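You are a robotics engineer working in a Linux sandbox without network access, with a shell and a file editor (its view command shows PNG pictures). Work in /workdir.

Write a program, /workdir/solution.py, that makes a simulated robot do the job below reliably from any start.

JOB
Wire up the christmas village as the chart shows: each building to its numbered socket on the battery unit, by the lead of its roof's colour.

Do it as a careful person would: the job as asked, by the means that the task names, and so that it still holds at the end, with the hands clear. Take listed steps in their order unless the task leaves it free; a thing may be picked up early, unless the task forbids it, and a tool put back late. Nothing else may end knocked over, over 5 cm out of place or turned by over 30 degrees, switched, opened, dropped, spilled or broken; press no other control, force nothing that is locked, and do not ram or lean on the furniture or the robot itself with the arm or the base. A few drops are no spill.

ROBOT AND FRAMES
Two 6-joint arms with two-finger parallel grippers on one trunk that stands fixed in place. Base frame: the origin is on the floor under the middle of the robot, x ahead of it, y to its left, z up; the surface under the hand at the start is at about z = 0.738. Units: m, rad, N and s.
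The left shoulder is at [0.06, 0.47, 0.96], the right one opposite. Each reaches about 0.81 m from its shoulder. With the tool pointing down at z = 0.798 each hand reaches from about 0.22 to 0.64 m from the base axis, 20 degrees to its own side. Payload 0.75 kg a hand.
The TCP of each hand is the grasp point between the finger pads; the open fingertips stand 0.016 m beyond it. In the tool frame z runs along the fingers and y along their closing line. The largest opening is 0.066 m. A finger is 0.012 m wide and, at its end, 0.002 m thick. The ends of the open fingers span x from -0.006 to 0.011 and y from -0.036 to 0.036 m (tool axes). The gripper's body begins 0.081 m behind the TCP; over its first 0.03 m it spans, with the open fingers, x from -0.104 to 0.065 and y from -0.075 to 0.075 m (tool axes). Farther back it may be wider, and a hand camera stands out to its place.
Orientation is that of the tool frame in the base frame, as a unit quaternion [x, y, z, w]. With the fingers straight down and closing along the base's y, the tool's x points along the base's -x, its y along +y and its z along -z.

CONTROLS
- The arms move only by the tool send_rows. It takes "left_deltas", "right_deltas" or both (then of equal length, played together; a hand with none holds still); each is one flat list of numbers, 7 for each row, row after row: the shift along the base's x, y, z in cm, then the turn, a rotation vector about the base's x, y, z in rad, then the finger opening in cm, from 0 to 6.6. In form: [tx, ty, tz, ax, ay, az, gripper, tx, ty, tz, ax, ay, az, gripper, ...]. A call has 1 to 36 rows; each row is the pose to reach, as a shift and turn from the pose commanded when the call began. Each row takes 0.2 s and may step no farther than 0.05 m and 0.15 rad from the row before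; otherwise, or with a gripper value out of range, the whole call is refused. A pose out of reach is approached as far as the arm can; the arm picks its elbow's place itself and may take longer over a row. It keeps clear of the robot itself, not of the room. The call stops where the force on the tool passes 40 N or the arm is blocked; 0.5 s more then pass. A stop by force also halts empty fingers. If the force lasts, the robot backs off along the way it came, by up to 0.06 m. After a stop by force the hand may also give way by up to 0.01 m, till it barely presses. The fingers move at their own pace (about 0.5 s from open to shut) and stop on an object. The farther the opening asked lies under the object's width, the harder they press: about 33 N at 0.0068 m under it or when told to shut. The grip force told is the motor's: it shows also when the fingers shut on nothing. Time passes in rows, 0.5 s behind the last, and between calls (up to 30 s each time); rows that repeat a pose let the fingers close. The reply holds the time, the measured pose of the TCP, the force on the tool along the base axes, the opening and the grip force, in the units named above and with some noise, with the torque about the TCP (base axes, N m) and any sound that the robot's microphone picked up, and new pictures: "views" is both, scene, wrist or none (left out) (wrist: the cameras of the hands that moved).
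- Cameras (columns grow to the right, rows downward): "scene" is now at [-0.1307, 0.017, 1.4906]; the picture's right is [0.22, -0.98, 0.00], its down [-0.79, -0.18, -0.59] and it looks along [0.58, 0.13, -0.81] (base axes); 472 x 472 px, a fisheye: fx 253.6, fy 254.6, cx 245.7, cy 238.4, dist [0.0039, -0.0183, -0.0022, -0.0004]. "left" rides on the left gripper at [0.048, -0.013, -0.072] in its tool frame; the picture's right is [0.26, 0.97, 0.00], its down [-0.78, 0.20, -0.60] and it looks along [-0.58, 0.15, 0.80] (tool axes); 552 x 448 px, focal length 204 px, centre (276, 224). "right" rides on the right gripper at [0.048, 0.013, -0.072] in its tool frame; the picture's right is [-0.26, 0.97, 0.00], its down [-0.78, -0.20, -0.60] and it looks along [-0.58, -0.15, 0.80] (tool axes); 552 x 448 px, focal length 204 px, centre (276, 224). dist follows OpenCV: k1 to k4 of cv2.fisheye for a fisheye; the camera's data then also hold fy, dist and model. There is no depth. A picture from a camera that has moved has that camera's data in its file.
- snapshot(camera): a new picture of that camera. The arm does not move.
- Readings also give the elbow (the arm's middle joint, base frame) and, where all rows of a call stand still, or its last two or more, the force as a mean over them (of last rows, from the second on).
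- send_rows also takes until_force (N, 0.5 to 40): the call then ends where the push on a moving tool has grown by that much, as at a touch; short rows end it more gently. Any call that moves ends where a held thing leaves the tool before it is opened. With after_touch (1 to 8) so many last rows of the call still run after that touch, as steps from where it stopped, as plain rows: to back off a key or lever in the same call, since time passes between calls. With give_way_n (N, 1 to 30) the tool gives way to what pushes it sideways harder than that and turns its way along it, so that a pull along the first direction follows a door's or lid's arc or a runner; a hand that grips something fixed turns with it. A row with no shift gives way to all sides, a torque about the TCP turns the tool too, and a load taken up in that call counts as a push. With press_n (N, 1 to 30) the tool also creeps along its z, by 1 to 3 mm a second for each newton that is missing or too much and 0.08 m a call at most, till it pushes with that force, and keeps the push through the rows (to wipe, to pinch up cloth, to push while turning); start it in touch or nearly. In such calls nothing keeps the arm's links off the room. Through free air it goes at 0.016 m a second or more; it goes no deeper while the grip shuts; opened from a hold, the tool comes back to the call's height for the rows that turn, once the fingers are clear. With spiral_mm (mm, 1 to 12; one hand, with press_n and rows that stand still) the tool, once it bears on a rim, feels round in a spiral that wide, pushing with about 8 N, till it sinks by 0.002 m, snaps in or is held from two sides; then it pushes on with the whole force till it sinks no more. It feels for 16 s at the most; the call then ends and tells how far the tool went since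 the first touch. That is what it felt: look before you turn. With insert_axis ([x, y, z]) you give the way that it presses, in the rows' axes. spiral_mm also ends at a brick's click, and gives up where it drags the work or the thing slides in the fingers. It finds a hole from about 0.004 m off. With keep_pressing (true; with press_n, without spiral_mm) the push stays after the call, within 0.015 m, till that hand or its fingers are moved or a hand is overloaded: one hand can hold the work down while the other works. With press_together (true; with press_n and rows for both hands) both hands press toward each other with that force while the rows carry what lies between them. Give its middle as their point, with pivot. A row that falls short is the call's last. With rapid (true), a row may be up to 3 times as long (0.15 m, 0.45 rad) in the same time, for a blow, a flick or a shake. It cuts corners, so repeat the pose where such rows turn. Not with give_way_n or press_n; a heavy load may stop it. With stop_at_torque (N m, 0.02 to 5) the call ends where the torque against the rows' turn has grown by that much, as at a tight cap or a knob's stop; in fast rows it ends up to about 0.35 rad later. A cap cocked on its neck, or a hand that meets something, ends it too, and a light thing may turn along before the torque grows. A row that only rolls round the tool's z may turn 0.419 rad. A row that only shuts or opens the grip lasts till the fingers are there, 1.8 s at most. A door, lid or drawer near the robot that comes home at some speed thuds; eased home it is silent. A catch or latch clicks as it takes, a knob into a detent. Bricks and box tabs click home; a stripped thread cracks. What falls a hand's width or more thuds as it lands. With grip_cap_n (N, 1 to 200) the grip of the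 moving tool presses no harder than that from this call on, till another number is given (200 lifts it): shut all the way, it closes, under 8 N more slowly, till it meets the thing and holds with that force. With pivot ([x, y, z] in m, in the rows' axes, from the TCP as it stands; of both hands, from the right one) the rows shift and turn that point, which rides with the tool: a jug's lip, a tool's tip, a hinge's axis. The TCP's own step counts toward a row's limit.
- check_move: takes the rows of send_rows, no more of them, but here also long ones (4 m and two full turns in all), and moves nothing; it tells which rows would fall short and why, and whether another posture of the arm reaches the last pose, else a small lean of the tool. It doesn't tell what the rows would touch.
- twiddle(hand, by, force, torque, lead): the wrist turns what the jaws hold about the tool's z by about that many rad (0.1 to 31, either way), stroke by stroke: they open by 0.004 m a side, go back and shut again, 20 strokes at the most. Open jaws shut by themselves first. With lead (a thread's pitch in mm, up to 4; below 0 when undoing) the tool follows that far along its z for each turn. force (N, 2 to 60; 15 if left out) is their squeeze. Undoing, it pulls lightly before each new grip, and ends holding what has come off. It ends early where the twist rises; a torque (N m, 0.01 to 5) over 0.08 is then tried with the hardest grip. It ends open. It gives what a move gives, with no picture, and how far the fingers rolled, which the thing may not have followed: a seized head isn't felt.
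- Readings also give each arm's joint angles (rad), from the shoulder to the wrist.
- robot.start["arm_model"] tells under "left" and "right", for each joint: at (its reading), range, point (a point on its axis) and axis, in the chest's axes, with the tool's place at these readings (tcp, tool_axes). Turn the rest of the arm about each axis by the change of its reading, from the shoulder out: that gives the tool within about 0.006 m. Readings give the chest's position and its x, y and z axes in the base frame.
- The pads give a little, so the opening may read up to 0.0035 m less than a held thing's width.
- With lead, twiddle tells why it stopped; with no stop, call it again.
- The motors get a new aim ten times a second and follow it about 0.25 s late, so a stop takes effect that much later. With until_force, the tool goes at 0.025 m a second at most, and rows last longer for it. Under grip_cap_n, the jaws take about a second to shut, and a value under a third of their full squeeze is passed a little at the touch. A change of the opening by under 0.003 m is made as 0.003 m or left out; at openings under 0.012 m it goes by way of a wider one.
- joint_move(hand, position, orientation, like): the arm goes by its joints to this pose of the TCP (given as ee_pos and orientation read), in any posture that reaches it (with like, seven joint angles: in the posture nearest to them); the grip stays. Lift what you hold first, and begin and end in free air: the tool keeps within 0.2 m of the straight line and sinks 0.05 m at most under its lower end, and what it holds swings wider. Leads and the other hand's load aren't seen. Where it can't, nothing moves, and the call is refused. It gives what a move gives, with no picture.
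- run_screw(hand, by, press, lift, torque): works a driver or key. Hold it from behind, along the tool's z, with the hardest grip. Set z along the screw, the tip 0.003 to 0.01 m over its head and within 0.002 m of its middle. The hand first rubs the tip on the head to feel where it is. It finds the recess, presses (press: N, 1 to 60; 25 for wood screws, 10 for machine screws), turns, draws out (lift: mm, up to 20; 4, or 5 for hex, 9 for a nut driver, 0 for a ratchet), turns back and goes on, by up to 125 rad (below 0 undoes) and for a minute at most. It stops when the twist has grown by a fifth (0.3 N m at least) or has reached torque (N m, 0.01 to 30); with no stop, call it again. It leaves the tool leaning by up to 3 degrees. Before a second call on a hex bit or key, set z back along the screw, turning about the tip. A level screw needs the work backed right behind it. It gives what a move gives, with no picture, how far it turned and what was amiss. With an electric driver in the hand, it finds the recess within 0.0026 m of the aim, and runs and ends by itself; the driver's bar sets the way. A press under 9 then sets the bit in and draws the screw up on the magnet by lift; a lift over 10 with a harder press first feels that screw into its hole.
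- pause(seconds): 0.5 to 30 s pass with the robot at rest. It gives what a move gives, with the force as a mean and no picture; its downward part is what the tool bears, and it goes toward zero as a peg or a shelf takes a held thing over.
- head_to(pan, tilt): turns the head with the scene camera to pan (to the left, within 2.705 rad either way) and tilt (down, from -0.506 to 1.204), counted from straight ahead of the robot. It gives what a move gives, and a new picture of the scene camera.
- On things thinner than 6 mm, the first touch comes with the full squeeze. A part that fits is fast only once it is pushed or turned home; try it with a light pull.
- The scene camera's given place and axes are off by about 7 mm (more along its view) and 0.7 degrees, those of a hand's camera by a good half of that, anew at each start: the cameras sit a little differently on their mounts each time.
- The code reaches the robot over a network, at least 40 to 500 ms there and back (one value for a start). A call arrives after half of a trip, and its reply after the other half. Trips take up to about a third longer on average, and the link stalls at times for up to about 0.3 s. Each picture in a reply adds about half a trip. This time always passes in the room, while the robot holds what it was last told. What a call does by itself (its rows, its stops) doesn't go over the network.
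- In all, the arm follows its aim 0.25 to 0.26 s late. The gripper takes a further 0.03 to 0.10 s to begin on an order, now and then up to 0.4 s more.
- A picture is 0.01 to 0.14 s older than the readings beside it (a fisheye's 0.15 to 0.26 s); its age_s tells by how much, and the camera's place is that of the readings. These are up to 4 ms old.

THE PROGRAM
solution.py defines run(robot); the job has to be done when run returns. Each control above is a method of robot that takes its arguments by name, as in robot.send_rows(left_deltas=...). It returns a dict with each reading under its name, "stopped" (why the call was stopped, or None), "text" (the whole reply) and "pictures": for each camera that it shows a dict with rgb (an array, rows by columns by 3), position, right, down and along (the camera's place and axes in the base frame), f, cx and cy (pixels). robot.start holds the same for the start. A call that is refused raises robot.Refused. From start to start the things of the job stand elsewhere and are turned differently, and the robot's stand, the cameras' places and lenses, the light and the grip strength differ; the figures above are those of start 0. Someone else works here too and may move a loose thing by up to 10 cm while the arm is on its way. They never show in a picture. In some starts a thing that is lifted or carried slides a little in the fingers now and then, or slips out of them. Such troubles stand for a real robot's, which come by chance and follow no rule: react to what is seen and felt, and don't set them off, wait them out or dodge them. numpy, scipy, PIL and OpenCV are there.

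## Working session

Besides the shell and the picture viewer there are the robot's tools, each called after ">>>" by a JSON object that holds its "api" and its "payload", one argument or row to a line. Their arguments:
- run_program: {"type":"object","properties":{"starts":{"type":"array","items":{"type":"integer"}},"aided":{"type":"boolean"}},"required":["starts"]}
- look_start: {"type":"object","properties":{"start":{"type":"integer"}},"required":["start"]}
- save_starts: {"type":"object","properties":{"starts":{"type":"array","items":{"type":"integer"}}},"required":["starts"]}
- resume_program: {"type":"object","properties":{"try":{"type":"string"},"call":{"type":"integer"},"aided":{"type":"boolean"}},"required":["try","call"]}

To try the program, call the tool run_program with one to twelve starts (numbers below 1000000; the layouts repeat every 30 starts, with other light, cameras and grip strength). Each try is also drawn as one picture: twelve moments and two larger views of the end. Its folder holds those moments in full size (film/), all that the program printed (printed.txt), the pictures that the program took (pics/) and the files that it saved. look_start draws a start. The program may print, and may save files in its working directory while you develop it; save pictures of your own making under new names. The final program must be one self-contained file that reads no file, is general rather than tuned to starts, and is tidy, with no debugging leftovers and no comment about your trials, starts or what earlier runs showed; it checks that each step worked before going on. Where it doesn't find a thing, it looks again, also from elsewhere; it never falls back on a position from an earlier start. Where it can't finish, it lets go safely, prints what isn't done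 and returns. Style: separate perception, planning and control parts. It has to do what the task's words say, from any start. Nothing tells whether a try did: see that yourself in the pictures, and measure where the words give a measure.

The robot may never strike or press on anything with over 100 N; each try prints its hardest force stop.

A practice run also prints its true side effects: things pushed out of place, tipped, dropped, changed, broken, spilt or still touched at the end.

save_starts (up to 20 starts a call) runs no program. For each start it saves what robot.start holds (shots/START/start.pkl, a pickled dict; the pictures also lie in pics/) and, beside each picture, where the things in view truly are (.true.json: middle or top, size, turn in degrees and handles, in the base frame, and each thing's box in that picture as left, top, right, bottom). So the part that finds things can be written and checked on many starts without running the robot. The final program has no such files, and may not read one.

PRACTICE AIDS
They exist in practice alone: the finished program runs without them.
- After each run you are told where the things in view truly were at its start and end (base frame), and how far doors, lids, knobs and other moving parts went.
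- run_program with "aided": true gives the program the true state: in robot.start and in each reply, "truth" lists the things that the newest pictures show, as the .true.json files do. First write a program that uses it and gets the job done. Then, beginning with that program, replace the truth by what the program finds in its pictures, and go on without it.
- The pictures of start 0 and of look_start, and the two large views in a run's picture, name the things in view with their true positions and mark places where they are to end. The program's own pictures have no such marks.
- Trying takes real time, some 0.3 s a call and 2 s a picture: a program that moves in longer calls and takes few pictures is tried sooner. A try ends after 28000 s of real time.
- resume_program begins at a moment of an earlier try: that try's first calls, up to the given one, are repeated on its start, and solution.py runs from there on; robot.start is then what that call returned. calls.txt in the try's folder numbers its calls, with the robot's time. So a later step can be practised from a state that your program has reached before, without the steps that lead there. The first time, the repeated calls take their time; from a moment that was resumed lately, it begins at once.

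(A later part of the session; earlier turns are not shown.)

```bash
cd /workdir && cat src/40_planning.py src/42_grasps.py src/58_survey.py src/60_job.py
```

```text
# ----------------------------------------------------------------------------
# Planning: postures, routes and places to look from
# ----------------------------------------------------------------------------

JOINT_MARGIN = 0.1
MOST_STRETCH = 0.596
LEAST_BEND = 0.25                           # rows can't follow a wrist that is nearly straight
FOREARM_RADIUS = 0.045
GAZE = unit([0.0, -0.62, 1.0])              # in the camera's frame, into the part free of fingers


class Planner:
    """Chooses one arm's motions among the known obstacles. Postures are true joint angles."""

    def __init__(self, arm, village):
        self.arm, self.village, self.kinematics = arm, village, arm.kinematics

    def allowed(self, q, margin=JOINT_MARGIN):
        return q is not None and self.kinematics.margin(q - self.arm.calibration.offsets) > margin

    def postures(self, pose, any_bend=False):
        return [q for q in self.kinematics.postures(pose) if self.allowed(q) and (any_bend or q[4] > LEAST_BEND)
                and self.kinematics.stretch(pose) < MOST_STRETCH]

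    def clearance(self, q, opening, blocks):
        """The least distance of the hand and the forearm from the obstacles."""
        tool, _, places = self.kinematics.chain(q)
        hand, forearm = tool.to_world(hand_points(opening)), np.linspace(places[2], places[3], 10)
        points = np.vstack([hand, forearm])
        radii = np.r_[np.zeros(len(hand)), np.full(len(forearm), FOREARM_RADIUS)]
        lowest = (points[:, 2] - radii).min()
        return min([(block.distance(points) - radii).min() for block in blocks
                    if block.top > lowest - 0.05], default=0.05)

    def legs(self, start, goal, stray, depth=4):
        """Postures between which even joint motion keeps the TCP near the straight line."""
        forward = self.kinematics.forward
        middle = (forward(start).p + forward(goal).p) / 2
        off = forward((start + goal) / 2).p - middle
        if depth == 0 or (np.linalg.norm(off) < stray and off[2] > -0.03):
            return [goal]
        halfway = self.kinematics.placed(middle, (start + goal)[3:] / 2)
        return self.legs(start, halfway, stray, depth - 1) + self.legs(halfway, goal, stray, depth - 1)

    def route(self, goal, held):
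        """A clear way from the present posture; with a plug in the hand it keeps near the straight line."""
        start, blocks, opening = self.arm.posture, self.village.blocks(), self.arm.opening
        stray, room = (0.03, 0.04) if held else (0.1, 0.03)
        ends = [(self.kinematics.forward(q).p, q[3:]) for q in (start, goal)]
        wanted = min(room, *(self.clearance(q, opening, blocks) - 0.003 for q in (start, goal)))
        heights = max(place[2] for place, _ in ends) + np.array([-1, 0, 0.04, 0.08, 0.13, 0.2])
        best = (-np.inf, None)
        for height, share in product(heights, (1, 0.3)):
            stops = [start, *(self.kinematics.placed(np.r_[place[:2], height], wrist)
                              for place, wrist in ends if height > place[2] + 0.01), goal]
            path = [q for a, b in zip(stops, stops[1:]) for q in self.legs(a, b, stray * share)]
            swept = np.vstack([np.linspace(a, b, 2 + int(effort(a, b) / 0.12)) for a, b in zip([start] + path, path)])
            clearance = min(self.clearance(q, opening, blocks) for q in swept[1:])
            if not all(self.allowed(q, 0.02) for q in path):
                continue
            if clearance >= wanted:
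                return path
            best = max(best, (clearance, path), key=lambda option: option[0])
        return best[1] if best[0] > min(0, wanted) else None

    def rest_posture(self):
        """Fingers down, close before the shoulder: clear of the table, the other arm and the head's view."""
        place = self.kinematics.shoulder + [0.24, 0.03 * SIDE[self.arm.hand], 0.09]
        return self.kinematics.postures(Pose(place, frame_from(-UP, -heading(0))))[0]

    def viewpoints(self, points, directions, distances, any_bend=False):
        """Postures from which the open hand's camera sees all the points."""
        target, blocks, mount = np.mean(points, 0), self.village.blocks(), self.arm.mount
        free, aimed = self.arm.free_pixels(WIDE_OPEN), frame_from(GAZE, np.array([1.0, 0, 0])).T
        found = []
        for direction, distance, spin in product(directions, distances, np.radians(np.arange(0, 360, 30))):
            axes = frame_from(direction, heading(0.1)) @ turn(UP * spin) @ aimed
            camera = Pose(target - direction * distance, axes)
            tool = camera * mount.inverse()
            pixels = self.arm.lens.pixels(camera.to_local(points)).astype(int)
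            if tool.R[2, 2] > -0.15 or (pixels < 8).any() or (pixels >= self.arm.lens.size - 8).any():
                continue
            if free[pixels[:, 1], pixels[:, 0]].all() and self.in_front(tool):
                found += [q for q in self.postures(tool, any_bend) if self.clearance(q, WIDE_OPEN, blocks) > 0.02]
        return found

    def in_front(self, tool):
        """Whether the hand and wrist keep well away from the robot's own trunk and shoulder."""
        ends = np.array([tool.p, tool.p - tool.R[:, 2] * WRIST_TO_TCP]) - self.kinematics.shoulder
        return ends[:, 0].min() > 0.08 and np.linalg.norm(ends[:, :2], axis=1).min() > 0.2


def looking_down(azimuths, dips):
    """Directions of view for all pairs of these angles, given in degrees."""
    return [heading(a) * np.cos(d) - UP * np.sin(d) for a, d in product(np.radians(azimuths), np.radians(dips))]


def effort(a, b):
    """About how long it takes from one posture to another."""
    return float(np.linalg.norm((a - b) * [2, 2, 2, 1, 1, 1]))


def varied(postures, start, count):
    """Some postures that differ as much as can be, in an order that makes a short tour."""
    weighted = np.array(postures) * [3, 3, 3, 1, 1.5, 0.7]
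    chosen = [int(np.argmin([effort(q, start) for q in postures]))]
    while len(chosen) < min(count, len(postures)):
        chosen.append(int(np.linalg.norm(weighted[:, None] - weighted[chosen], axis=-1).min(1).argmax()))
    tour = [start] + [postures[i] for i in chosen]
    for _, (i, j) in product(range(4), combinations(range(1, len(tour) + 1), 2)):
        other = tour[:i] + tour[i:j][::-1] + tour[j:]
        if sum(map(effort, other, other[1:])) < sum(map(effort, tour, tour[1:])):
            tour = other
    return tour[1:]
# ----------------------------------------------------------------------------
# Planning: how to take a plug and how to put it in
# ----------------------------------------------------------------------------
# The fingers take a lying plug from behind, at a slant. Tipped by a right angle, the hand then
# holds it pin down, with the camera looking at pin and socket.

FINGERTIP = np.array([FINGER[0, 1], 0, FINGER[0, 0]])       # the edge that touches the table
DIPS = np.radians([48, 53, 57])
SKEWS = np.radians([0, 13, -13, 26, -26])
RELEASE_OPENING = 0.024
TETHER = 0.36                               # how far from its seated end a lead's other plug may be laid


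@dataclass
class Grasp:
    """The fingers' slant below the level, and their turn against the plug, which shutting undoes."""
    dip: float
    skew: float = 0.0

    @property
    def opening(self):
        return 0.026 + 0.01 * abs(self.skew)

    def held(self, colour):
        axis = np.array([np.sin(self.dip), 0, np.cos(self.dip)])
        return Plug(colour, FINGERTIP + PLUG_RADIUS * np.cross([0, 1, 0], axis) + 0.0005 * axis, axis)

    def pose(self, plug, back=0.0, up=0.0):
        along = heading(yaw_of(plug.axis) + self.skew)
        axes = frame_from(along * np.cos(self.dip) - UP * np.sin(self.dip), UP)
        return Pose(plug.middle - axes @ self.held(plug.colour).middle - back * along + up * UP, axes)

    def way(self, plug):
        return [self.pose(plug, 0.03, 0.055), self.pose(plug, 0, 0.018), self.pose(plug)]


@dataclass
class Insertion:
    """The direction in which the fingers lean while they put a plug in."""
    azimuth: float

    def pose(self, held, hole, back=0.0, up=0.0):
        """With the pin's tip so far before and over the hole."""
        along = heading(self.azimuth)
        axes = frame_from(-UP, along) @ frame_from(held.axis, UP).T
        return Pose(hole - back * along + up * UP - axes @ held.tip, axes)

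    def way(self, held, hole):
        return [self.pose(held, hole, 0.04, 0.06), self.pose(held, hole, 0, 0.045),
                self.pose(held, hole, 0, BODY_HALF - PLUG_HALF)]


@dataclass
class Option:
    """A grasp or an insertion, the posture in which it begins, and how poor a choice it is."""
    move: object
    posture: np.ndarray
    cost: float


class PlugPlanner(Planner):
    def rated(self, move, way, opening, blocks, cost):
        """The options for going along these poses in free space."""
        stretch = max(self.kinematics.stretch(pose) for pose in way)
        if stretch > MOST_STRETCH or not all(map(self.in_front, way)):
            return []
        options = []
        for first in self.postures(way[0]):
            path = [self.kinematics.nearest(pose, first) for pose in way]
            bend = min(q[4] for q in path)
            if bend < LEAST_BEND or not all(map(self.allowed, path)):
                continue
            clearance = min(self.clearance(q, opening, blocks) for q in path)
            if clearance > 0.001:
                shortfalls = np.array([0.01 - clearance, 0.45 - bend, stretch - 0.565, stretch - 0.585])
                options.append(Option(move, first, cost + np.maximum(shortfalls, 0) @ [500, 8, 40, 150]))
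        return options

    def obstacles(self, place, give):
        """The obstacles, with the top at this place lowered, as the fingertips are meant to come near it."""
        under = max((flat for flat in self.village.flats() if flat.covers(place)), key=lambda flat: flat.top)
        return [replace(block, top=block.top - give) if block.top == under.top and block.covers(place) else block
                for block in self.village.blocks()]

    def grasps(self, plug, dips=DIPS, skews=SKEWS):
        blocks = self.obstacles(plug.middle, 0.01) + [
            other.block() for other in self.village.loose
            if other.score and np.linalg.norm(other.middle - plug.middle) > 0.01]
        grasps = [Grasp(dip, skew) for dip, skew in product(dips, skews)]
        return [option for grasp in grasps for option in self.rated(
            grasp, grasp.way(plug), grasp.opening, blocks, 8 * (grasp.dip - DIPS[0]) + 5 * abs(grasp.skew))]

    def insertions(self, held, socket):
        blocks = self.obstacles(socket.p, 0.004)
        insertions = [Insertion(socket.yaw + aside) for aside in np.radians(np.arange(-90, 91, 6))]
        return [option for insertion in insertions for option in self.rated(
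            insertion, insertion.way(held, socket.p), RELEASE_OPENING, blocks, (insertion.azimuth - socket.yaw)**2)]

    def grasps_for(self, plug, socket):
        """The grasps after which this arm can put the plug into the socket, at the cost of both."""
        grasps = self.grasps(plug)
        after = {dip: self.insertions(Grasp(dip).held(plug.colour), socket) for dip in {g.move.dip for g in grasps}}
        return [replace(grasp, cost=grasp.cost + min(cost_from(grasp.posture, option) for option in after[grasp.move.dip]))
                for grasp in grasps if after[grasp.move.dip]]

    def reaches(self, colour, socket):
        return any(self.insertions(Grasp(dip).held(colour), socket) for dip in DIPS)

    def laying(self, colour, dip, taker):
        """A free place on the table for the held plug, where the other planner's arm (or this) can take it."""
        village, here = self.village, self.arm.pose.p
        anchors = [village.socket(end).p for end in village.seated if end.colour == colour]
        others = village.blocks()[1:] + [plug.block() for plug in village.loose if plug.score]
        places = [np.array([village.unit.p[0] + x, village.unit.p[1] + y, village.table + PLUG_RADIUS])
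                  for x, y in product(np.arange(-0.12, 0.07, 0.02), np.arange(-0.3, 0.31, 0.03))]
        places = [place for place in places if all(block.distance(place) > 0.04 for block in others)
                  and all(np.linalg.norm(place - anchor) < TETHER for anchor in anchors)]
        found = []
        for place in sorted(places, key=lambda place: np.linalg.norm(place - here)):
            for yaw in np.radians(np.arange(0, 360, 20)):
                plug = Plug(colour, place, heading(yaw), 1.0)
                taking = [option.cost for option in taker.grasps(plug, DIPS[:1], [0])]
                found += [(cost_from(self.arm.posture, option) + min(taking) + 10 * np.linalg.norm(place - here), plug, option)
                          for option in (self.grasps(plug, [dip], [0]) if taking else [])]
            if len(found) > 40:
                break
        return min(found, key=lambda entry: entry[0])[1:] if found else None


def cost_from(posture, option):
    return option.cost + 0.6 * effort(posture, option.posture)


def cheapest(options, posture):
    return min(options, key=lambda option: cost_from(posture, option), default=None)


def swung(pose, point, shift):
    """The tool's pose, turned about the wrist so that a point that rides with it shifts so in x and y."""
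    wrist = pose.p - pose.R[:, 2] * WRIST_TO_TCP
    lever = point - wrist
    swing = turn(np.cross(lever, np.r_[shift, -lever[:2] @ shift / lever[2]]) / (lever @ lever))
    return Pose(wrist + swing @ (pose.p - wrist), swing @ pose.R)


def working_order(village):
    """Buildings first, from the outside in, while the unit is still bare; then the sockets, so that
    a cord trails over as few empty ones as can be."""
    def aside(end):
        return village.socket(end).p[1] - village.unit.p[1]

    buildings = sorted((End(colour, False) for colour in village.buildings),
                       key=lambda end: (aside(end) < 0, -abs(aside(end))))
    sides = {End(end.colour, True): np.sign(aside(end)) for end in buildings}
    return buildings + sorted(sides, key=lambda end: round(-sides[end] * aside(end), 3))
# ----------------------------------------------------------------------------
# Control: looking round
# ----------------------------------------------------------------------------

def spread_about(middle, half_x, half_y, half_z=0.0):
    return middle + np.array(list(product((-1, 0, 1), repeat=3))) * [half_x, half_y, half_z]


class Survey:
    """Takes the cameras to the things and keeps the picture of the village up to date."""

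    def __init__(self, robot, hands, village):
        self.robot, self.hands, self.village = robot, hands, village
        self.sightings, self.buildings_seen = [], []

    def use(self, hand):
        """Only one arm is over the table at a time."""
        for other in self.hands.values():
            if other is not hand:
                other.park()
        return hand

    def look_at(self, points, directions, distances, hand=None):
        """A view of the points by this hand, else by the nearer one if it can; None if there is none."""
        nearer_first = sorted(self.hands.values(), key=lambda hand: -SIDE[hand.arm.hand] * points[:, 1].mean()
                              - (0 if hand.parked else 0.1))
        for hand in [hand] if hand else nearer_first:
            try:
                view = self.use(hand).look_at(points, directions, distances)
            except Setback as setback:
                NOTE("look failed", setback)
                continue
            if view:
                return view
        return None

    def first_look(self):
        village = self.village
        self.find_unit()
        for name in ("right", "left"):
            hand = self.use(self.hands[name])
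            self.calibrate(hand)
            for aside in (0.36, 0.2, 0.02):
                self.look_for_buildings(village.unit.p + [0.15, SIDE[name] * aside, 0], hand)
        for ahead, aside in product((0.2, 0.1, 0.28), (0.44, 0.28, 0.1, -0.1, -0.28, -0.44)):
            if len({seen.colour for seen in self.buildings_seen}) < len(COLOURS):
                self.look_for_buildings(village.unit.p + [ahead, aside, 0])
        marks = self.fit()
        for colour in {seen.colour for seen in self.buildings_seen}:
            yaw = np.median([seen.frame.yaw for seen in self.buildings_seen if seen.colour == colour])
            village.buildings[colour] = Pose.level(marks[colour], yaw)
        if not village.buildings:
            raise Setback("no building was found")
        self.read_chart()
        NOTE("survey", village.table, village.unit.p, {c: f.p for c, f in village.buildings.items()}, village.chart)

    def find_unit(self):
        self.use(None)
        for pan, tilt in ((0.0, 0.9), (0.4, 0.8), (-0.4, 0.8)):
            self.robot.head_to(pan=pan, tilt=tilt)
            view = View(self.robot.snapshot(camera="scene")["pictures"]["scene"])
            KEEP("scene", view)
            self.village.unit = find_unit_roughly(view, self.village.table)
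            if self.village.unit:
                return
        raise Setback("the battery unit was not found")

    def calibrate(self, hand):
        """Look at the unit's markings from many sides, to learn the errors of an arm and its camera."""
        corners = self.village.unit.to_world(list(product((-0.05, 0.02), np.linspace(-0.125, 0.125, 6), [0])))
        sightings = []
        for distances in ((0.17, 0.22, 0.28), (0.25, 0.32)):
            postures = hand.planner.viewpoints(corners, looking_down(range(0, 360, 30), (42, 58, 75)), distances, True)
            for posture in varied(postures, hand.arm.posture, 11):
                try:
                    hand.go(posture)
                except Setback as setback:
                    NOTE("cal failed", setback)
                    continue
                view = hand.arm.look()
                KEEP("cal", view)
                sightings += filter(None, [sight_unit(view, self.village.unit)])
            if len(sightings) >= 7:
                break
        if len(sightings) < 4:
            raise Setback(f"the {hand.arm.hand} camera can't make out the battery unit")
        self.sightings += sightings
        self.fit()

    def fit(self):
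        self.village.table, marks, misfits = adjust(self.sightings, self.village.table)
        NOTE("fit", len(misfits), np.percentile(misfits, [50, 90, 100]))
        self.village.unit = unit_from_marks(marks)
        return marks

    def look_for_buildings(self, place, hand=None):
        place = np.r_[place[:2], self.village.table + BASE_HEIGHT]
        view = self.look_at(spread_about(place + [0.01, 0, 0.03], 0.07, 0.15, 0.03),
                            looking_down((-30, -15, 0, 15, 30), (50, 60)), (0.28, 0.33), hand)
        if view is None:
            return
        KEEP("houses", view)
        found = [seen for seen in find_buildings(view, place, 0.15, 0.3)
                 if np.linalg.norm(seen.frame.p - view.camera.p) < 0.45]
        if found:
            self.buildings_seen += found
            self.sightings.append(Sighting(view, [seen.colour for seen in found], BASE_HEIGHT,
                                           np.array([seen.frame.p for seen in found])))
            view.calibration.white = np.median([seen.white for seen in self.buildings_seen
                                                if seen.view.calibration is view.calibration], 0)

    def read_chart(self):
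        village = self.village
        middle = np.mean([frame.p for frame in village.buildings.values()], 0) + [0.24, 0, 0.13]
        for aside, up in product((0, 0.15, -0.15), (0, 0.06)):
            view = self.look_at(spread_about(middle + [0, aside, up], 0.02, 0.2, 0.12),
                                looking_down((-20, 0, 20), (30, 38)), (0.42, 0.48))
            KEEP("chart", view)
            village.chart = view and read_chart(view, middle + [0, aside, 0])
            if village.chart:
                return
        raise Setback("the chart could not be read")

    def look_for_plugs(self, place):
        """Look down on a place; plugs that should show there and don't are marked as gone."""
        village = self.village
        view = self.look_at(spread_about(np.r_[place[:2], village.table], 0.05, 0.05),
                            looking_down(range(0, 360, 60), (75,)) + [-UP], (0.21, 0.26))
        if view is None:
            return []
        found = find_plugs(view, village)
        KEEP("leads", view, found=found)
        NOTE(" plugs at", place[:2], [(plug.colour, round(plug.score, 2)) for plug in found])
        for plug in village.loose:
            if in_plain_sight(view, plug.middle):
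                plug.score = 0.0
        village.loose = found + [plug for plug in village.loose if not any(
            other.colour == plug.colour and (not plug.score or np.linalg.norm(other.middle - plug.middle) < 0.025)
            for other in found)]
        return found

    def find_lead(self, colour):
        """The loose plugs of a colour: looked for where they last were, then all over the table."""
        village = self.village
        known = sorted((plug for plug in village.loose if plug.colour == colour), key=lambda plug: -plug.score)
        side = np.sign(village.buildings[colour].p[1] - village.unit.p[1])
        likely = known[0].middle if known else village.unit.p + [-0.06, 0.18 * side, 0]
        grid = [village.unit.p + [x, y, 0] for x, y in product((-0.13, 0.03, 0.13), np.arange(-0.45, 0.46, 0.15))]
        for place in [plug.middle for plug in known[:2]] + sorted(grid, key=lambda place: np.linalg.norm(place - likely)):
            plugs = [plug for plug in self.look_for_plugs(place) if plug.colour == colour]
            if plugs:
                return plugs
        raise Setback(f"no loose {colour} plug was found")
# ----------------------------------------------------------------------------
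# The job
# ----------------------------------------------------------------------------

class Job:
    def __init__(self, robot):
        self.village = Village()
        self.arms = {name: Arm(robot, name) for name in SIDE}
        self.hands = {name: Hand(arm, self.village) for name, arm in self.arms.items()}
        self.survey = Survey(robot, self.hands, self.village)

    def run(self):
        self.survey.first_look()
        for _ in range(2):
            for end in working_order(self.village):
                for _ in range(2):
                    if end not in self.village.seated:
                        self.attempt(end)
        self.survey.use(None)
        KEEP("scene", View(self.survey.robot.snapshot(camera="scene")["pictures"]["scene"]))
        print("seated", len(self.village.seated))

    def attempt(self, end):
        try:
            self.connect(end)
        except Setback as setback:

            NOTE("SETBACK", end, setback)
            for hand in self.hands.values():
                self.recover(hand)
        KEEP("scene", View(self.survey.robot.snapshot(camera="scene")["pictures"]["scene"]))

    def recover(self, hand):
        try:
            if hand.held and hand.arm.holds_plug():
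                hand.arm.glide(hand.arm.pose.shifted(0.04 * UP), 0.006)
                hand.lay(hand)
            elif not hand.parked:
                hand.let_go()
        except Setback as setback:
            NOTE("RECOVERY FAILED", setback)

    def connect(self, end):
        socket = self.village.socket(end)
        plugs = self.survey.find_lead(end.colour)
        if not self.take(plugs, lambda planner, plug: planner.grasps_for(plug, socket)):
            taker = next((hand for hand in self.hands.values() if hand.planner.reaches(end.colour, socket)), None)
            if taker is None or not self.take(plugs, PlugPlanner.grasps):
                raise Setback("the plug or its socket is out of reach")
            self.holder().lay(taker)
            if not self.take(self.survey.find_lead(end.colour), lambda planner, plug: planner.grasps_for(plug, socket)):
                raise Setback("the plug is out of reach")
        self.holder().plug_in(end)

    def holder(self):
        return next(hand for hand in self.hands.values() if hand.held)

    def take(self, plugs, grasps):
        choices = [(option.cost - 3 * plug.score, hand, plug, option) for hand in self.hands.values()
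                   for plug in plugs for option in grasps(hand.planner, plug)]
        if choices:
            _, hand, plug, option = min(choices, key=lambda choice: choice[0])
            plug.score = 0.0
            self.survey.use(hand).pick(plug, option)
        return bool(choices)


def run(robot):
    Job(robot).run()
```

```bash
cd /workdir && cat dev/x3.py dev/tail.py dev/build.sh dev/S.py dev/aims.py; cat src/34_plugs.py src/35_sockets.py
```

```text
import json
_rng = np.random.default_rng()
def _plug_in(self, end):
    arm, socket = self.arm, self.village.socket(end)
    option = cheapest(self.planner.insertions(self.held, socket), arm.posture)
    if option is None:
        raise Setback("can't bring")
    ins = option.move
    NOTE("INSERT", end, socket.p, round(np.degrees(ins.azimuth)), option.cost)
    self.go(option.posture)
    hole = self.close_in(ins, socket.p)
    _, level = self.land(ins, hole)
    dz = level - hole[2]
    Rz = turn(UP * ins.azimuth)
    for trial in range(9):
        arm.glide(arm.pose.shifted((0.008 - self.tip_from(hole)[2]) * UP), 0.004)
        arm.glide(ins.pose(self.held, hole, -0.002, 0.008))
        view = arm.look()
        self.check_grip([view])
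        tilt = [t["tilt"] for t in _LOG[-1][2].get("truth", []) if t["name"] == end.colour + " plug" and np.linalg.norm(t["centre"] - arm.pose.p) < .04]
        if tilt and tilt[0] > 9:
            raise Setback(f"tilted {tilt}")
        seen = sight_hole(view, hole, 0.008)
        if seen is not None:
            NOTE("  again", np.round((seen - hole) * 1e3, 1))
            hole = seen
        bias = heading(_rng.uniform(0, 6.3)) * 0.0015 * (trial > 0)
        target = hole + dz * UP + Rz @ bias
        off = lambda: np.round(self.tip_from(target) @ Rz * 1e3, 1).tolist()
        mode, amount = [("pos", 2), ("pos", 3.5), ("force", 2), ("force", 4)][_rng.integers(4)]
        N = [2.5, 6][_rng.integers(2)]
        trace = []
        for up in (0.004, 0.0028, 0.002, 0.002):
            arm.glide(ins.pose(self.held, target, 0, up), 0.002)
            if up < 0.003 and np.hypot(*off()[:2]) < 0.7:
                break
        trace.append(off())
        arm.glide(ins.pose(self.held, target, 0, -0.0015), 0.0015)
        trace.append(off())
        extra = np.zeros(3)
        for k in range(5):
            e = self.tip_from(target) * [1, 1, 0]
            deep = off()[2] < -3
            extra = extra * 0 if deep else np.clip(extra - 0.6 * e * (k > 0), -0.005, 0.005)
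            arm.glide(arm.pose.shifted((extra - e) * (not deep)), 0.002, N)
            if mode != "none" and off()[2] > -4.5:
                base = arm.aim; q = arm.kinematics.nearest(base, arm.angles); rows = []
                tip = arm.kinematics.forward(arm.angles).to_world(self.held.tip)
                J = arm.kinematics.jacobian(arm.angles, tip)
                for a, s in zip(np.arange(10) * np.pi / 3 + k, [.6, 1, 1, 1, 1, 1, 1, .8, .6, .3]):
                    if mode == "pos": rows.append(base.shifted(heading(a) * amount * s * 1e-3))
                    if mode == "force": rows.append(arm.kinematics.forward(q + COMPLIANCE * (J.T @ heading(a)) * amount * s))
                    if mode == "spin":
                        t = base.to_world(self.held.tip); r = turn(UP * amount * s * np.sin(a))
                        rows.append(Pose(t + r @ (base.p - t), r @ base.R))
                arm.send(rows + [base] * 3)
            trace.append(off() + [arm.reading("mean force")[2]])
            if off()[2] < -4.5 or arm.heard_snap():
                break
        ok = off()[2] < -4.5
        snapped = any("snap" in str(r.get("heard")) for _, _, r in _LOG[-3:])
        NOTE("TRIAL", json.dumps(dict(end=str(end), hand=arm.hand, mode=mode, amount=amount, N=N, ok=ok, tilt=tilt, bias=np.round(bias[:2] * 1e3, 1).tolist(), trial=trial, snapped=snapped, trace=trace)))
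        if not ok or trial in (0, 3):
            KEEP("trial", arm.look(), hole=hole, held=self.held, pose=arm.pose, ok=ok)
        if snapped or (ok and trial >= 4):
            if not snapped:
                self.push_home(hole, target[2])
            self.let_go()
            self.village.seated.add(end)
            KEEP("seated", arm.look(), hole=hole, end=end)
            return
    raise Setback("no luck")
Hand.plug_in = _plug_in

def _some(self):
    self.survey.first_look()
    for end in [End("red", False), End("blue", True), End("orange", True), End("purple", False), End("green", False)]:
        self.attempt(end)
        if any(h.held for h in self.hands.values()): break
Job.run = _some


# ---- development wrapper ----
import pickle, time, traceback
np.set_printoptions(linewidth=200, suppress=True, precision=4)
cv2.setNumThreads(1)
_LOG, _KEPT, _OUT = [], [], open("notes.txt", "w")
_JOB = []


def NOTE(*a):
    r = _LOG[-1][2]
    print(f"[{len(_LOG) - 1} {r.get('time_s')}]", *a, file=_OUT, flush=True)


def KEEP(kind, view=None, **more):
    job = _JOB[0]
    hand = [h for h, a in job.arms.items() if view is not None and a.calibration is view.calibration]
    _KEPT.append(dict(kind=kind, call=len(_LOG) - 1, hand=hand[0] if hand else "scene",
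                      cal={h: a.calibration.values.copy() for h, a in job.arms.items()}, village=_plain(job.village), **_plain(more)))


def _plain(x):
    if isinstance(x, dict):
    if isinstance(x, set):
    if isinstance(x, (list, tuple)):
        return type(x)(_plain(v) for v in x)
    if type(x).__name__ in ("View", "Arm", "Patch"):
        return None
    if hasattr(x, "__dict__") and not isinstance(x, np.ndarray):
        return {"__class__": type(x).__name__, **_plain(vars(x))}
    return x


class _Spy:
    def __init__(self, robot):
        self._robot, self.start, self.Refused = robot, robot.start, robot.Refused
        _LOG.append(("start", {}, robot.start))

    def __getattr__(self, name):
        def call(**k):
            r = getattr(self._robot, name)(**k)
            _LOG.append((name, k, r))
            if _JOB:
                r["_aim"] = {h: (a.aim.p, a.aim.R) for h, a in _JOB[0].arms.items()}
            return r
        return call


_run, _init = run, Job.__init__


def _spy_init(self, robot):
    _init(self, robot)
    _JOB.append(self)


Job.__init__ = _spy_init


def run(robot):
    t0, c0 = time.time(), time.process_time()
    try:
        _run(_Spy(robot))
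    except Exception:
        NOTE("CRASH", traceback.format_exc())
        print("CRASH", traceback.format_exc()[-120:])
    finally:
        NOTE("real", round(time.time() - t0), "cpu", round(time.process_time() - c0))
        pickle.dump((_LOG, _KEPT), open("log.pkl", "wb"))
#!/bin/bash
# build.sh [final]
cd /workdir
python3 - "$@" <<'P'
import glob,sys,re
s="\n\n".join(open(f).read() for f in sorted(glob.glob('src/*.py')))
if 'final' in sys.argv:
    s="".join(l for l in s.splitlines(True) if not re.match(r'\s*(NOTE|KEEP)\(',l))
else: s+=open('dev/tail.py').read()
compile(s,'solution.py','exec');open('solution.py','w').write(s);print(len(s.splitlines()),'lines')
P
"""load src/*.py as one namespace"""
import glob,pickle,json,time,sys,os
for _f in sorted(glob.glob('/workdir/src/*.py')): exec(compile(open(_f).read(),_f,'exec'))
np.set_printoptions(linewidth=200,suppress=True,precision=2)
def show(ims,cols,name='a'):
    ims=[np.clip(i if i.ndim==3 else np.dstack([i]*3),0,255).astype(np.uint8) for i in ims]
    H=max(i.shape[0] for i in ims)+2;W=max(i.shape[1] for i in ims)+2;M=np.zeros((-(-len(ims)//cols)*H,cols*W,3),np.uint8)
    for k,i in enumerate(ims): M[k//cols*H:k//cols*H+i.shape[0],k%cols*W:k%cols*W+i.shape[1]]=i
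    cv2.imwrite(f'/workdir/dev/v/{name}.png',M[...,::-1])
def label(im,t,c=(0,255,255)):
    im=np.ascontiguousarray(np.clip(im,0,255).astype(np.uint8));cv2.putText(im,str(t),(3,13),0,.45,c,1,cv2.LINE_AA);return im
def revive(x):
    if isinstance(x,dict):
        d={k:revive(v) for k,v in x.items() if k!='__class__'}
        if '__class__' in x:
            o=object.__new__(globals()[x['__class__']]);o.__dict__.update(d);return o
        return d
    if isinstance(x,(list,tuple)): return type(x)(revive(v) for v in x)
    return x
class Run:
    def __init__(s,name):
        if not os.path.isdir(name): name=sorted(glob.glob(f'/workdir/runs/{name}'))[-1]
        s.name=name;s.log,s.kept=pickle.load(open(name+'/log.pkl','rb'));s.kept=[revive(k) for k in s.kept];s0=s.log[0][2]
        s.kin={h:Kinematics(h,s0['arm_model'][h],s0['chest position']) for h in SIDE}
        s.mount={h:s.rpose(s0,h).inverse()*camera_pose(s0['pictures'][h]) for h in SIDE}
    def rpose(s,r,h): return Pose(r[h+'_ee_pos'],Rotation.from_quat(r[h+'_orientation']).as_matrix())
    def reply(s,i):
        while 'left_ee_pos' not in s.log[i][2]: i-=1
        return s.log[i][2]
    def cal(s,h,k=None):
        c=Calibration(s.kin[h]);c.values=(k or s.kept[-1])['cal'][h].copy();return c
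    def view(s,k,cal=None):
        h=k['hand'];i=k['call']
        while h not in (s.log[i][2].get('pictures') or {}): i-=1
        p=s.log[i][2]['pictures'][h]
        if h=='scene': return View(p)
        r=s.reply(i);c=cal[h] if cal else s.cal(h,k)
        return View(p,c,np.array(r[h+'_joint angles'])[JOINTS],Lens(p).free_of_fingers(s.mount[h]*c.mount,r[h+'_grip_width']))
    def of(s,*kinds): return [k for k in s.kept if k['kind'] in kinds]
    def truth(s,i0=0,i1=None):
        T={}
        for n,k,r in s.log[i0:i1]:
            for t in r.get('truth') or []:
                if 'plug' in t['name']:
                    L=T.setdefault(t['name'],[]);L[:]=[u for u in L if np.linalg.norm(np.subtract(u['centre'],t['centre']))>.008][-1:]+[t]
                else: T[t['name']]=t
        return T
def db(*kinds):
    L=pickle.load(open('/workdir/dev/lay.pkl','rb'))
    for e in pickle.load(open('/workdir/dev/db.pkl','rb')):
        if e['kind'] in kinds: yield dict(e,view=View(e['pic'],free=e['free']),lay=L[e['s']])
if os.path.exists('/workdir/dev/v/a.png'): os.remove('/workdir/dev/v/a.png')

def plot(series,size=(300,260),title='',xr=None,yr=None,line=True):
    W,H=size;im=np.full((H,W,3),255,np.uint8);cols=[(200,0,0),(0,140,0),(0,0,220),(200,120,0),(150,0,150),(0,150,150),(90,90,90)]
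    X=np.concatenate([np.asarray(s[0],float) for s in series]);Y=np.concatenate([np.asarray(s[1],float) for s in series])
    xr=xr or (X.min(),X.max()+1e-9);yr=yr or (Y.min(),Y.max()+1e-9)
    px=lambda x,y:(int(30+(x-xr[0])/(xr[1]-xr[0])*(W-40)),int(H-20-(y-yr[0])/(yr[1]-yr[0])*(H-40)))
    cv2.line(im,px(xr[0],0),px(xr[1],0),(200,200,200));cv2.line(im,px(0,yr[0]),px(0,yr[1]),(200,200,200))
    for k,(x,y) in enumerate(series):
        P=[px(a,b) for a,b in zip(x,y)]
        for p in P: cv2.circle(im,p,2,cols[k%7],-1)
        if line: cv2.polylines(im,[np.array(P)],False,cols[k%7],1,cv2.LINE_AA)
    for t,p in ((title,(60,12)),(f'{yr[1]:.3g}',(0,24)),(f'{yr[0]:.3g}',(0,H-24)),(f'{xr[0]:.3g}',(25,H-5)),(f'{xr[1]:.3g}',(W-40,H-5))): cv2.putText(im,t,p,0,.4,(0,0,0),1,cv2.LINE_AA)
    return im
import sys;sys.path.insert(0,'/workdir/dev')
from S import *
def rp(r,h): return Pose(r[h+'_ee_pos'],Rotation.from_quat(r[h+'_orientation']).as_matrix())
def track(log):
    s0=log[0][2];kin={h:Kinematics(h,s0['arm_model'][h],s0['chest position']) for h in SIDE}
    aim={h:None for h in SIDE};out=[]
    for i,(n,k,r) in enumerate(log):
        h=None
        if n=='joint_move': h=k['hand'];aim[h]=Pose(k['position'],Rotation.from_quat(k['orientation']).as_matrix())
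        if n=='send_rows':
            h='left' if 'left_deltas' in k else 'right';d=np.array(k[h+'_deltas']).reshape(-1,7)
            if aim[h] is not None: aim[h]=Pose(aim[h].p+d[-1,:3]/100,turn(d[-1,3:6])@aim[h].R)
            if 'press_n' in k: aim[h]=None
        if h and (r['stopped'] or any('out of reach' in x for x in r)): aim[h]=None
        if n=='pause': h=last
        if h: last=h
        if h and aim[h] is not None and n!='joint_move':
            q=np.array(r[h+'_joint angles'])[JOINTS];qa=kin[h].nearest(aim[h],q)
            if qa is None: continue
            tool,axes,places=kin[h].chain(q)
            F=np.array(r.get(h+'_mean force') if n=='pause' else r[h+'_contact_force']);T=np.array(r[h+'_torque'])
            tau=kin[h].jacobian(q,tool.p).T@F+axes@T
            out.append(dict(i=i,n=n,h=h,q=q,qa=qa,tau=tau,F=F,kin=kin[h],k=k,r=r))
    return out
# ----------------------------------------------------------------------------
# Perception: the plugs
# ----------------------------------------------------------------------------

def plug_outline():
    """Points round a plug's coloured part: x toward the pin, y, a rim's height, the outward x and y."""
    def rim(x, y):
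        return x, y, np.sqrt(PLUG_RADIUS**2 - y**2), np.sign(x), 0

    half = ([(x, PLUG_RADIUS, 0, 0, 1) for x in np.linspace(-0.0115, 0.0115, 12)]
            + [(x, 0.0042 + 0.15 * (x + BODY_HALF), 0, 0, 1) for x in np.linspace(-0.0215, -0.0155, 5)]
            + [rim(BODY_HALF, y) for y in np.linspace(0.0005, 0.0048, 5)]
            + [rim(-BODY_HALF, 0.0052)] * 2)
    return np.vstack([half, np.multiply(half, [1, -1, 1, 1, -1])])


OUTLINE = np.array([[*row, 0.3 * row[0]] for row in plug_outline()])
OUTLINE_IN_HAND = np.array([[*row, row[0] - 0.003 * row[3]] for row in plug_outline() if not -0.012 < row[0] < 0.007])
LEAST_PLUG_SCORE = 0.2
SCATTER = np.vstack([np.zeros(5), np.random.default_rng(0).uniform(-1, 1, (300, 5))])


def outline_scores(lens, tints, middles, axes, outline, gap):
    """How well the pictures show a plug at each of many poses, given in the camera's frame."""
    x, y, rim, out_x, out_y, core_x = outline.T
    behind = np.sum(middles * axes, -1, keepdims=True)
    facing = unit(behind * axes - middles)
    frames = np.stack([axes, np.cross(facing, axes), facing], 1)
    z = rim * np.sign((x + behind) * out_x)
    spots = [(x + gap * out_x, y + gap * out_y), (x - gap * out_x, y - gap * out_y), (core_x, 0.3 * y)]
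    pixels = [lens.pixels(middles[:, None] + np.stack(np.broadcast_arrays(*spot, z), -1) @ frames) for spot in spots]
    scores = []
    for image in tints:
        outer, inner, core = (sample(image, part) for part in pixels)
        outside, inside = np.linalg.norm(outer - core, axis=-1), np.linalg.norm(inner - core, axis=-1)
        scores.append(np.mean((outside - inside) / (outside + inside + 0.1), -1))
    return np.mean(scores, 0)


def fit_plug(lens, tints, guess, shifts, swings, gaps, outline=OUTLINE):
    """Move a plug, in the camera's frame, onto its outline in the pictures, in ever finer steps.

    The rows of shifts (up to three) and swings (up to two) tell how far its middle and axis may move.
    """
    middle, axis, scale = guess.middle, guess.axis, 1.0
    for gap in gaps:
        middles = middle + scale * SCATTER[:, :len(shifts)] @ shifts
        axes = unit(axis + scale * SCATTER[:, 3:3 + len(swings)] @ swings)
        scores = outline_scores(lens, tints, middles, axes, outline, gap)
        best = np.argsort(-scores)[:4]
        middle, axis, scale = middles[best].mean(0), unit(axes[best].mean(0)), scale * 0.55
    return Plug(guess.colour, middle, axis, float(scores[best].mean()))


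def judged(view, plug):
    """The plug with its colour, and a score from 0 to 1 for a plain, vivid body, a sleeve and a bare pin."""
    facing = np.cross(plug.axis, np.cross(view.camera.p - plug.middle, plug.axis))
    patch = Patch(view, Pose(plug.middle, frame_from(facing, plug.axis)), 0.03, 0.03, 0.001)
    x, y = patch.stencil(0.0295)
    body, pin = (abs(x) < 0.0105) & (abs(y) < 0.0035), (abs(x - 0.0195) < 0.003) & (abs(y) < 0.0015)
    tints, ratio, colour = tint(patch.rgb), patch.rgb / view.white, np.median(patch.rgb[body], 0)
    unlike, vivid = np.linalg.norm(tints - tint(colour), axis=-1), np.ptp(ratio, axis=-1) / (ratio.max(-1) + 0.1)
    flanks = min(np.median(unlike[(abs(x) < 0.012) & (abs(y - side) < 0.0025)]) for side in (-0.01, 0.01)) + 1e-3
    plain = 1 - (np.percentile(unlike[body], 60) + 0.02) / flanks
    sleeve = 1 - np.percentile(unlike[(abs(x + 0.0185) < 0.003) & (abs(y) < 0.0015)], 30) / flanks
    surroundings = tint(Patch(view, Pose(plug.middle), 0.12, 0.12, 0.008).rgb)
    rare = np.percentile(np.linalg.norm(surroundings - tint(colour), axis=-1), 10)
    name = colour_name(colour / view.white)
    strong = np.ptp(colour / view.white) / np.ptp(COLOURS[name]) if name else 0
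    bare = 1 - np.percentile(vivid[pin], 30) / (np.median(vivid[body]) + 1e-3)
    proud = min(np.linalg.norm(tints[pin] - np.median(tints[np.roll(pin, side, 1)], 0), axis=-1).mean()
                for side in (-6, 6))
    cues = np.array([plug.score, plain, sleeve, rare, bare, proud, strong])
    score = np.clip(cues / [0.5, 0.75, 0.7, 0.22, 0.65, 0.4, 0.75], 0, 1).prod()
    return Plug(name, plug.middle, plug.axis, float(score))


def find_blobs(patch, white):
    """The places of coloured spots that are thicker than a cord."""
    ground = cv2.medianBlur(patch.rgb.astype(np.uint8), 27).astype(np.float32)
    ratio = patch.rgb / white
    strength = np.linalg.norm(tint(patch.rgb) - tint(ground), axis=-1) * (np.ptp(ratio, axis=-1) > 0.1)
    thick = cv2.morphologyEx(strength, cv2.MORPH_OPEN, cv2.getStructuringElement(cv2.MORPH_ELLIPSE, (5, 5)))
    return patch.place(peaks(cv2.GaussianBlur(thick, (0, 0), 3) * patch.seen, 0.06, 6))


def lying_plug(view, place):
    """The likeliest plug that lies level about this place, in any direction."""
    camera, lens, tints = view.camera, view.lens, [view.tint]
    grid = np.array(list(product(np.linspace(-0.016, 0.016, 9), (-0.003, 0, 0.003), [0])))
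    frames = [Pose.level(place, yaw) for yaw in np.radians(np.arange(0, 360, 15))]
    middles = camera.to_local(np.vstack([frame.to_world(grid) for frame in frames]))
    axes = np.repeat([frame.R[:, 0] @ camera.R for frame in frames], len(grid), 0)
    scores = outline_scores(lens, tints, middles, axes, OUTLINE, 0.0025)
    gaps, found = np.linspace(0.0022, min(0.002, 1.3 * middles[0, 2] / lens.focal[0]), 4), []
    least = max(0.15, 0.6 * scores.max())
    while not found or (len(found) < 5 and found[-1].score < 0.7 and scores.max() > least):
        guess = Plug(None, middles[scores.argmax()], axes[scores.argmax()])
        scores[(axes @ guess.axis > 0.5) & (np.linalg.norm(middles - guess.middle, axis=1) < 0.007)] = -1
        plug = fit_plug(lens, tints, guess, 0.004 * camera.R[:2], [0.25 * np.cross(camera.R[2], guess.axis)], gaps)
        found.append(judged(view, plug.carried(camera)))
    return max(found, key=lambda plug: plug.score)


def resting_place(view, place, village):
    """Where a plug lies that is seen in the direction of this place; None if something upright is there."""
    eye = view.camera.p

    def on_ray(height):
        return eye + np.multiply.outer((height - eye[2]) / (place[2] - eye[2]), place - eye)

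    top = max(flat.top for flat in village.flats() if flat.covers(on_ray(flat.top + PLUG_RADIUS)))
    ray = on_ray(top + np.arange(PLUG_RADIUS, 0.09, 0.004))
    return ray[0] if all(block.distance(ray).min() > 0.003 for block in village.uprights()) else None


def in_plain_sight(view, place):
    down = place - view.camera.p
    around = place + 0.018 * np.array([heading(yaw) for yaw in np.arange(6) * np.pi / 3])
    return np.hypot(*down[:2]) < -down[2] and view.shows(around)


def find_plugs(view, village):
    """The loose plugs under a hand's camera."""
    below = np.r_[view.camera.p[:2], village.table + PLUG_RADIUS]
    radius = view.camera.p[2] - below[2]
    found = []
    for blob in find_blobs(Patch(view, Pose(below), radius, radius, 0.0015), view.white):
        place = resting_place(view, blob, village) if in_plain_sight(view, blob) else None
        if place is not None:
            found.append(lying_plug(view, place))
    return [plug for plug in found if plug.score > LEAST_PLUG_SCORE
            and plug is max((other for other in found if np.linalg.norm(other.middle - plug.middle) < 0.011),
                            key=lambda other: other.score)]


def refind_plug(view, plug):
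    """A closer look at a plug that was seen before; None if it isn't there."""
    across = np.cross(UP, plug.axis)
    for aside in (0, 0.008, -0.008):
        found = lying_plug(view, plug.middle + aside * across)
        if found.colour == plug.colour and found.score > LEAST_PLUG_SCORE:
            return found
    return None


def held_plug(views, mount, guess):
    """How far a plug of known slant sticks out of the fingers, in the tool's frame."""
    lens, tints = views[0].lens, [view.tint for view in views]
    plug = guess.carried(mount.inverse())
    plug = fit_plug(lens, tints, plug, np.array([0.008 * plug.axis, 0.0025 * mount.R[1]]), np.zeros((0, 3)),
                    (0.0015, 0.0012, 0.0009, 0.0007, 0.0006, 0.0006), OUTLINE_IN_HAND)
    return plug.carried(mount)
# ----------------------------------------------------------------------------
# Perception: a socket from close by
# ----------------------------------------------------------------------------

def sight_hole(view, place, within):
    """The middle of the empty socket that lies within this distance of a place, or None."""
    holes = find_holes(Patch(view, Pose(place), within + 0.012, within + 0.012, 0.0007))
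    holes = [hole for hole in holes if np.linalg.norm(hole - place) < within]
    return dark_middle(view, holes[0]) if holes else None


def crossing(rays, height):
    """The place where lines of sight (eye, place seen) meet, given its height roughly."""
    rows, values = [0.08 * UP[None]], [[0.08 * height]]
    for eye, seen in rays:
        along = unit(seen - eye)
        rows.append((np.eye(3) - np.outer(along, along)) * 0.1 / np.linalg.norm(seen - eye))
        values.append(rows[-1] @ eye)
    return np.linalg.lstsq(np.vstack(rows), np.concatenate(values), rcond=None)[0]
```

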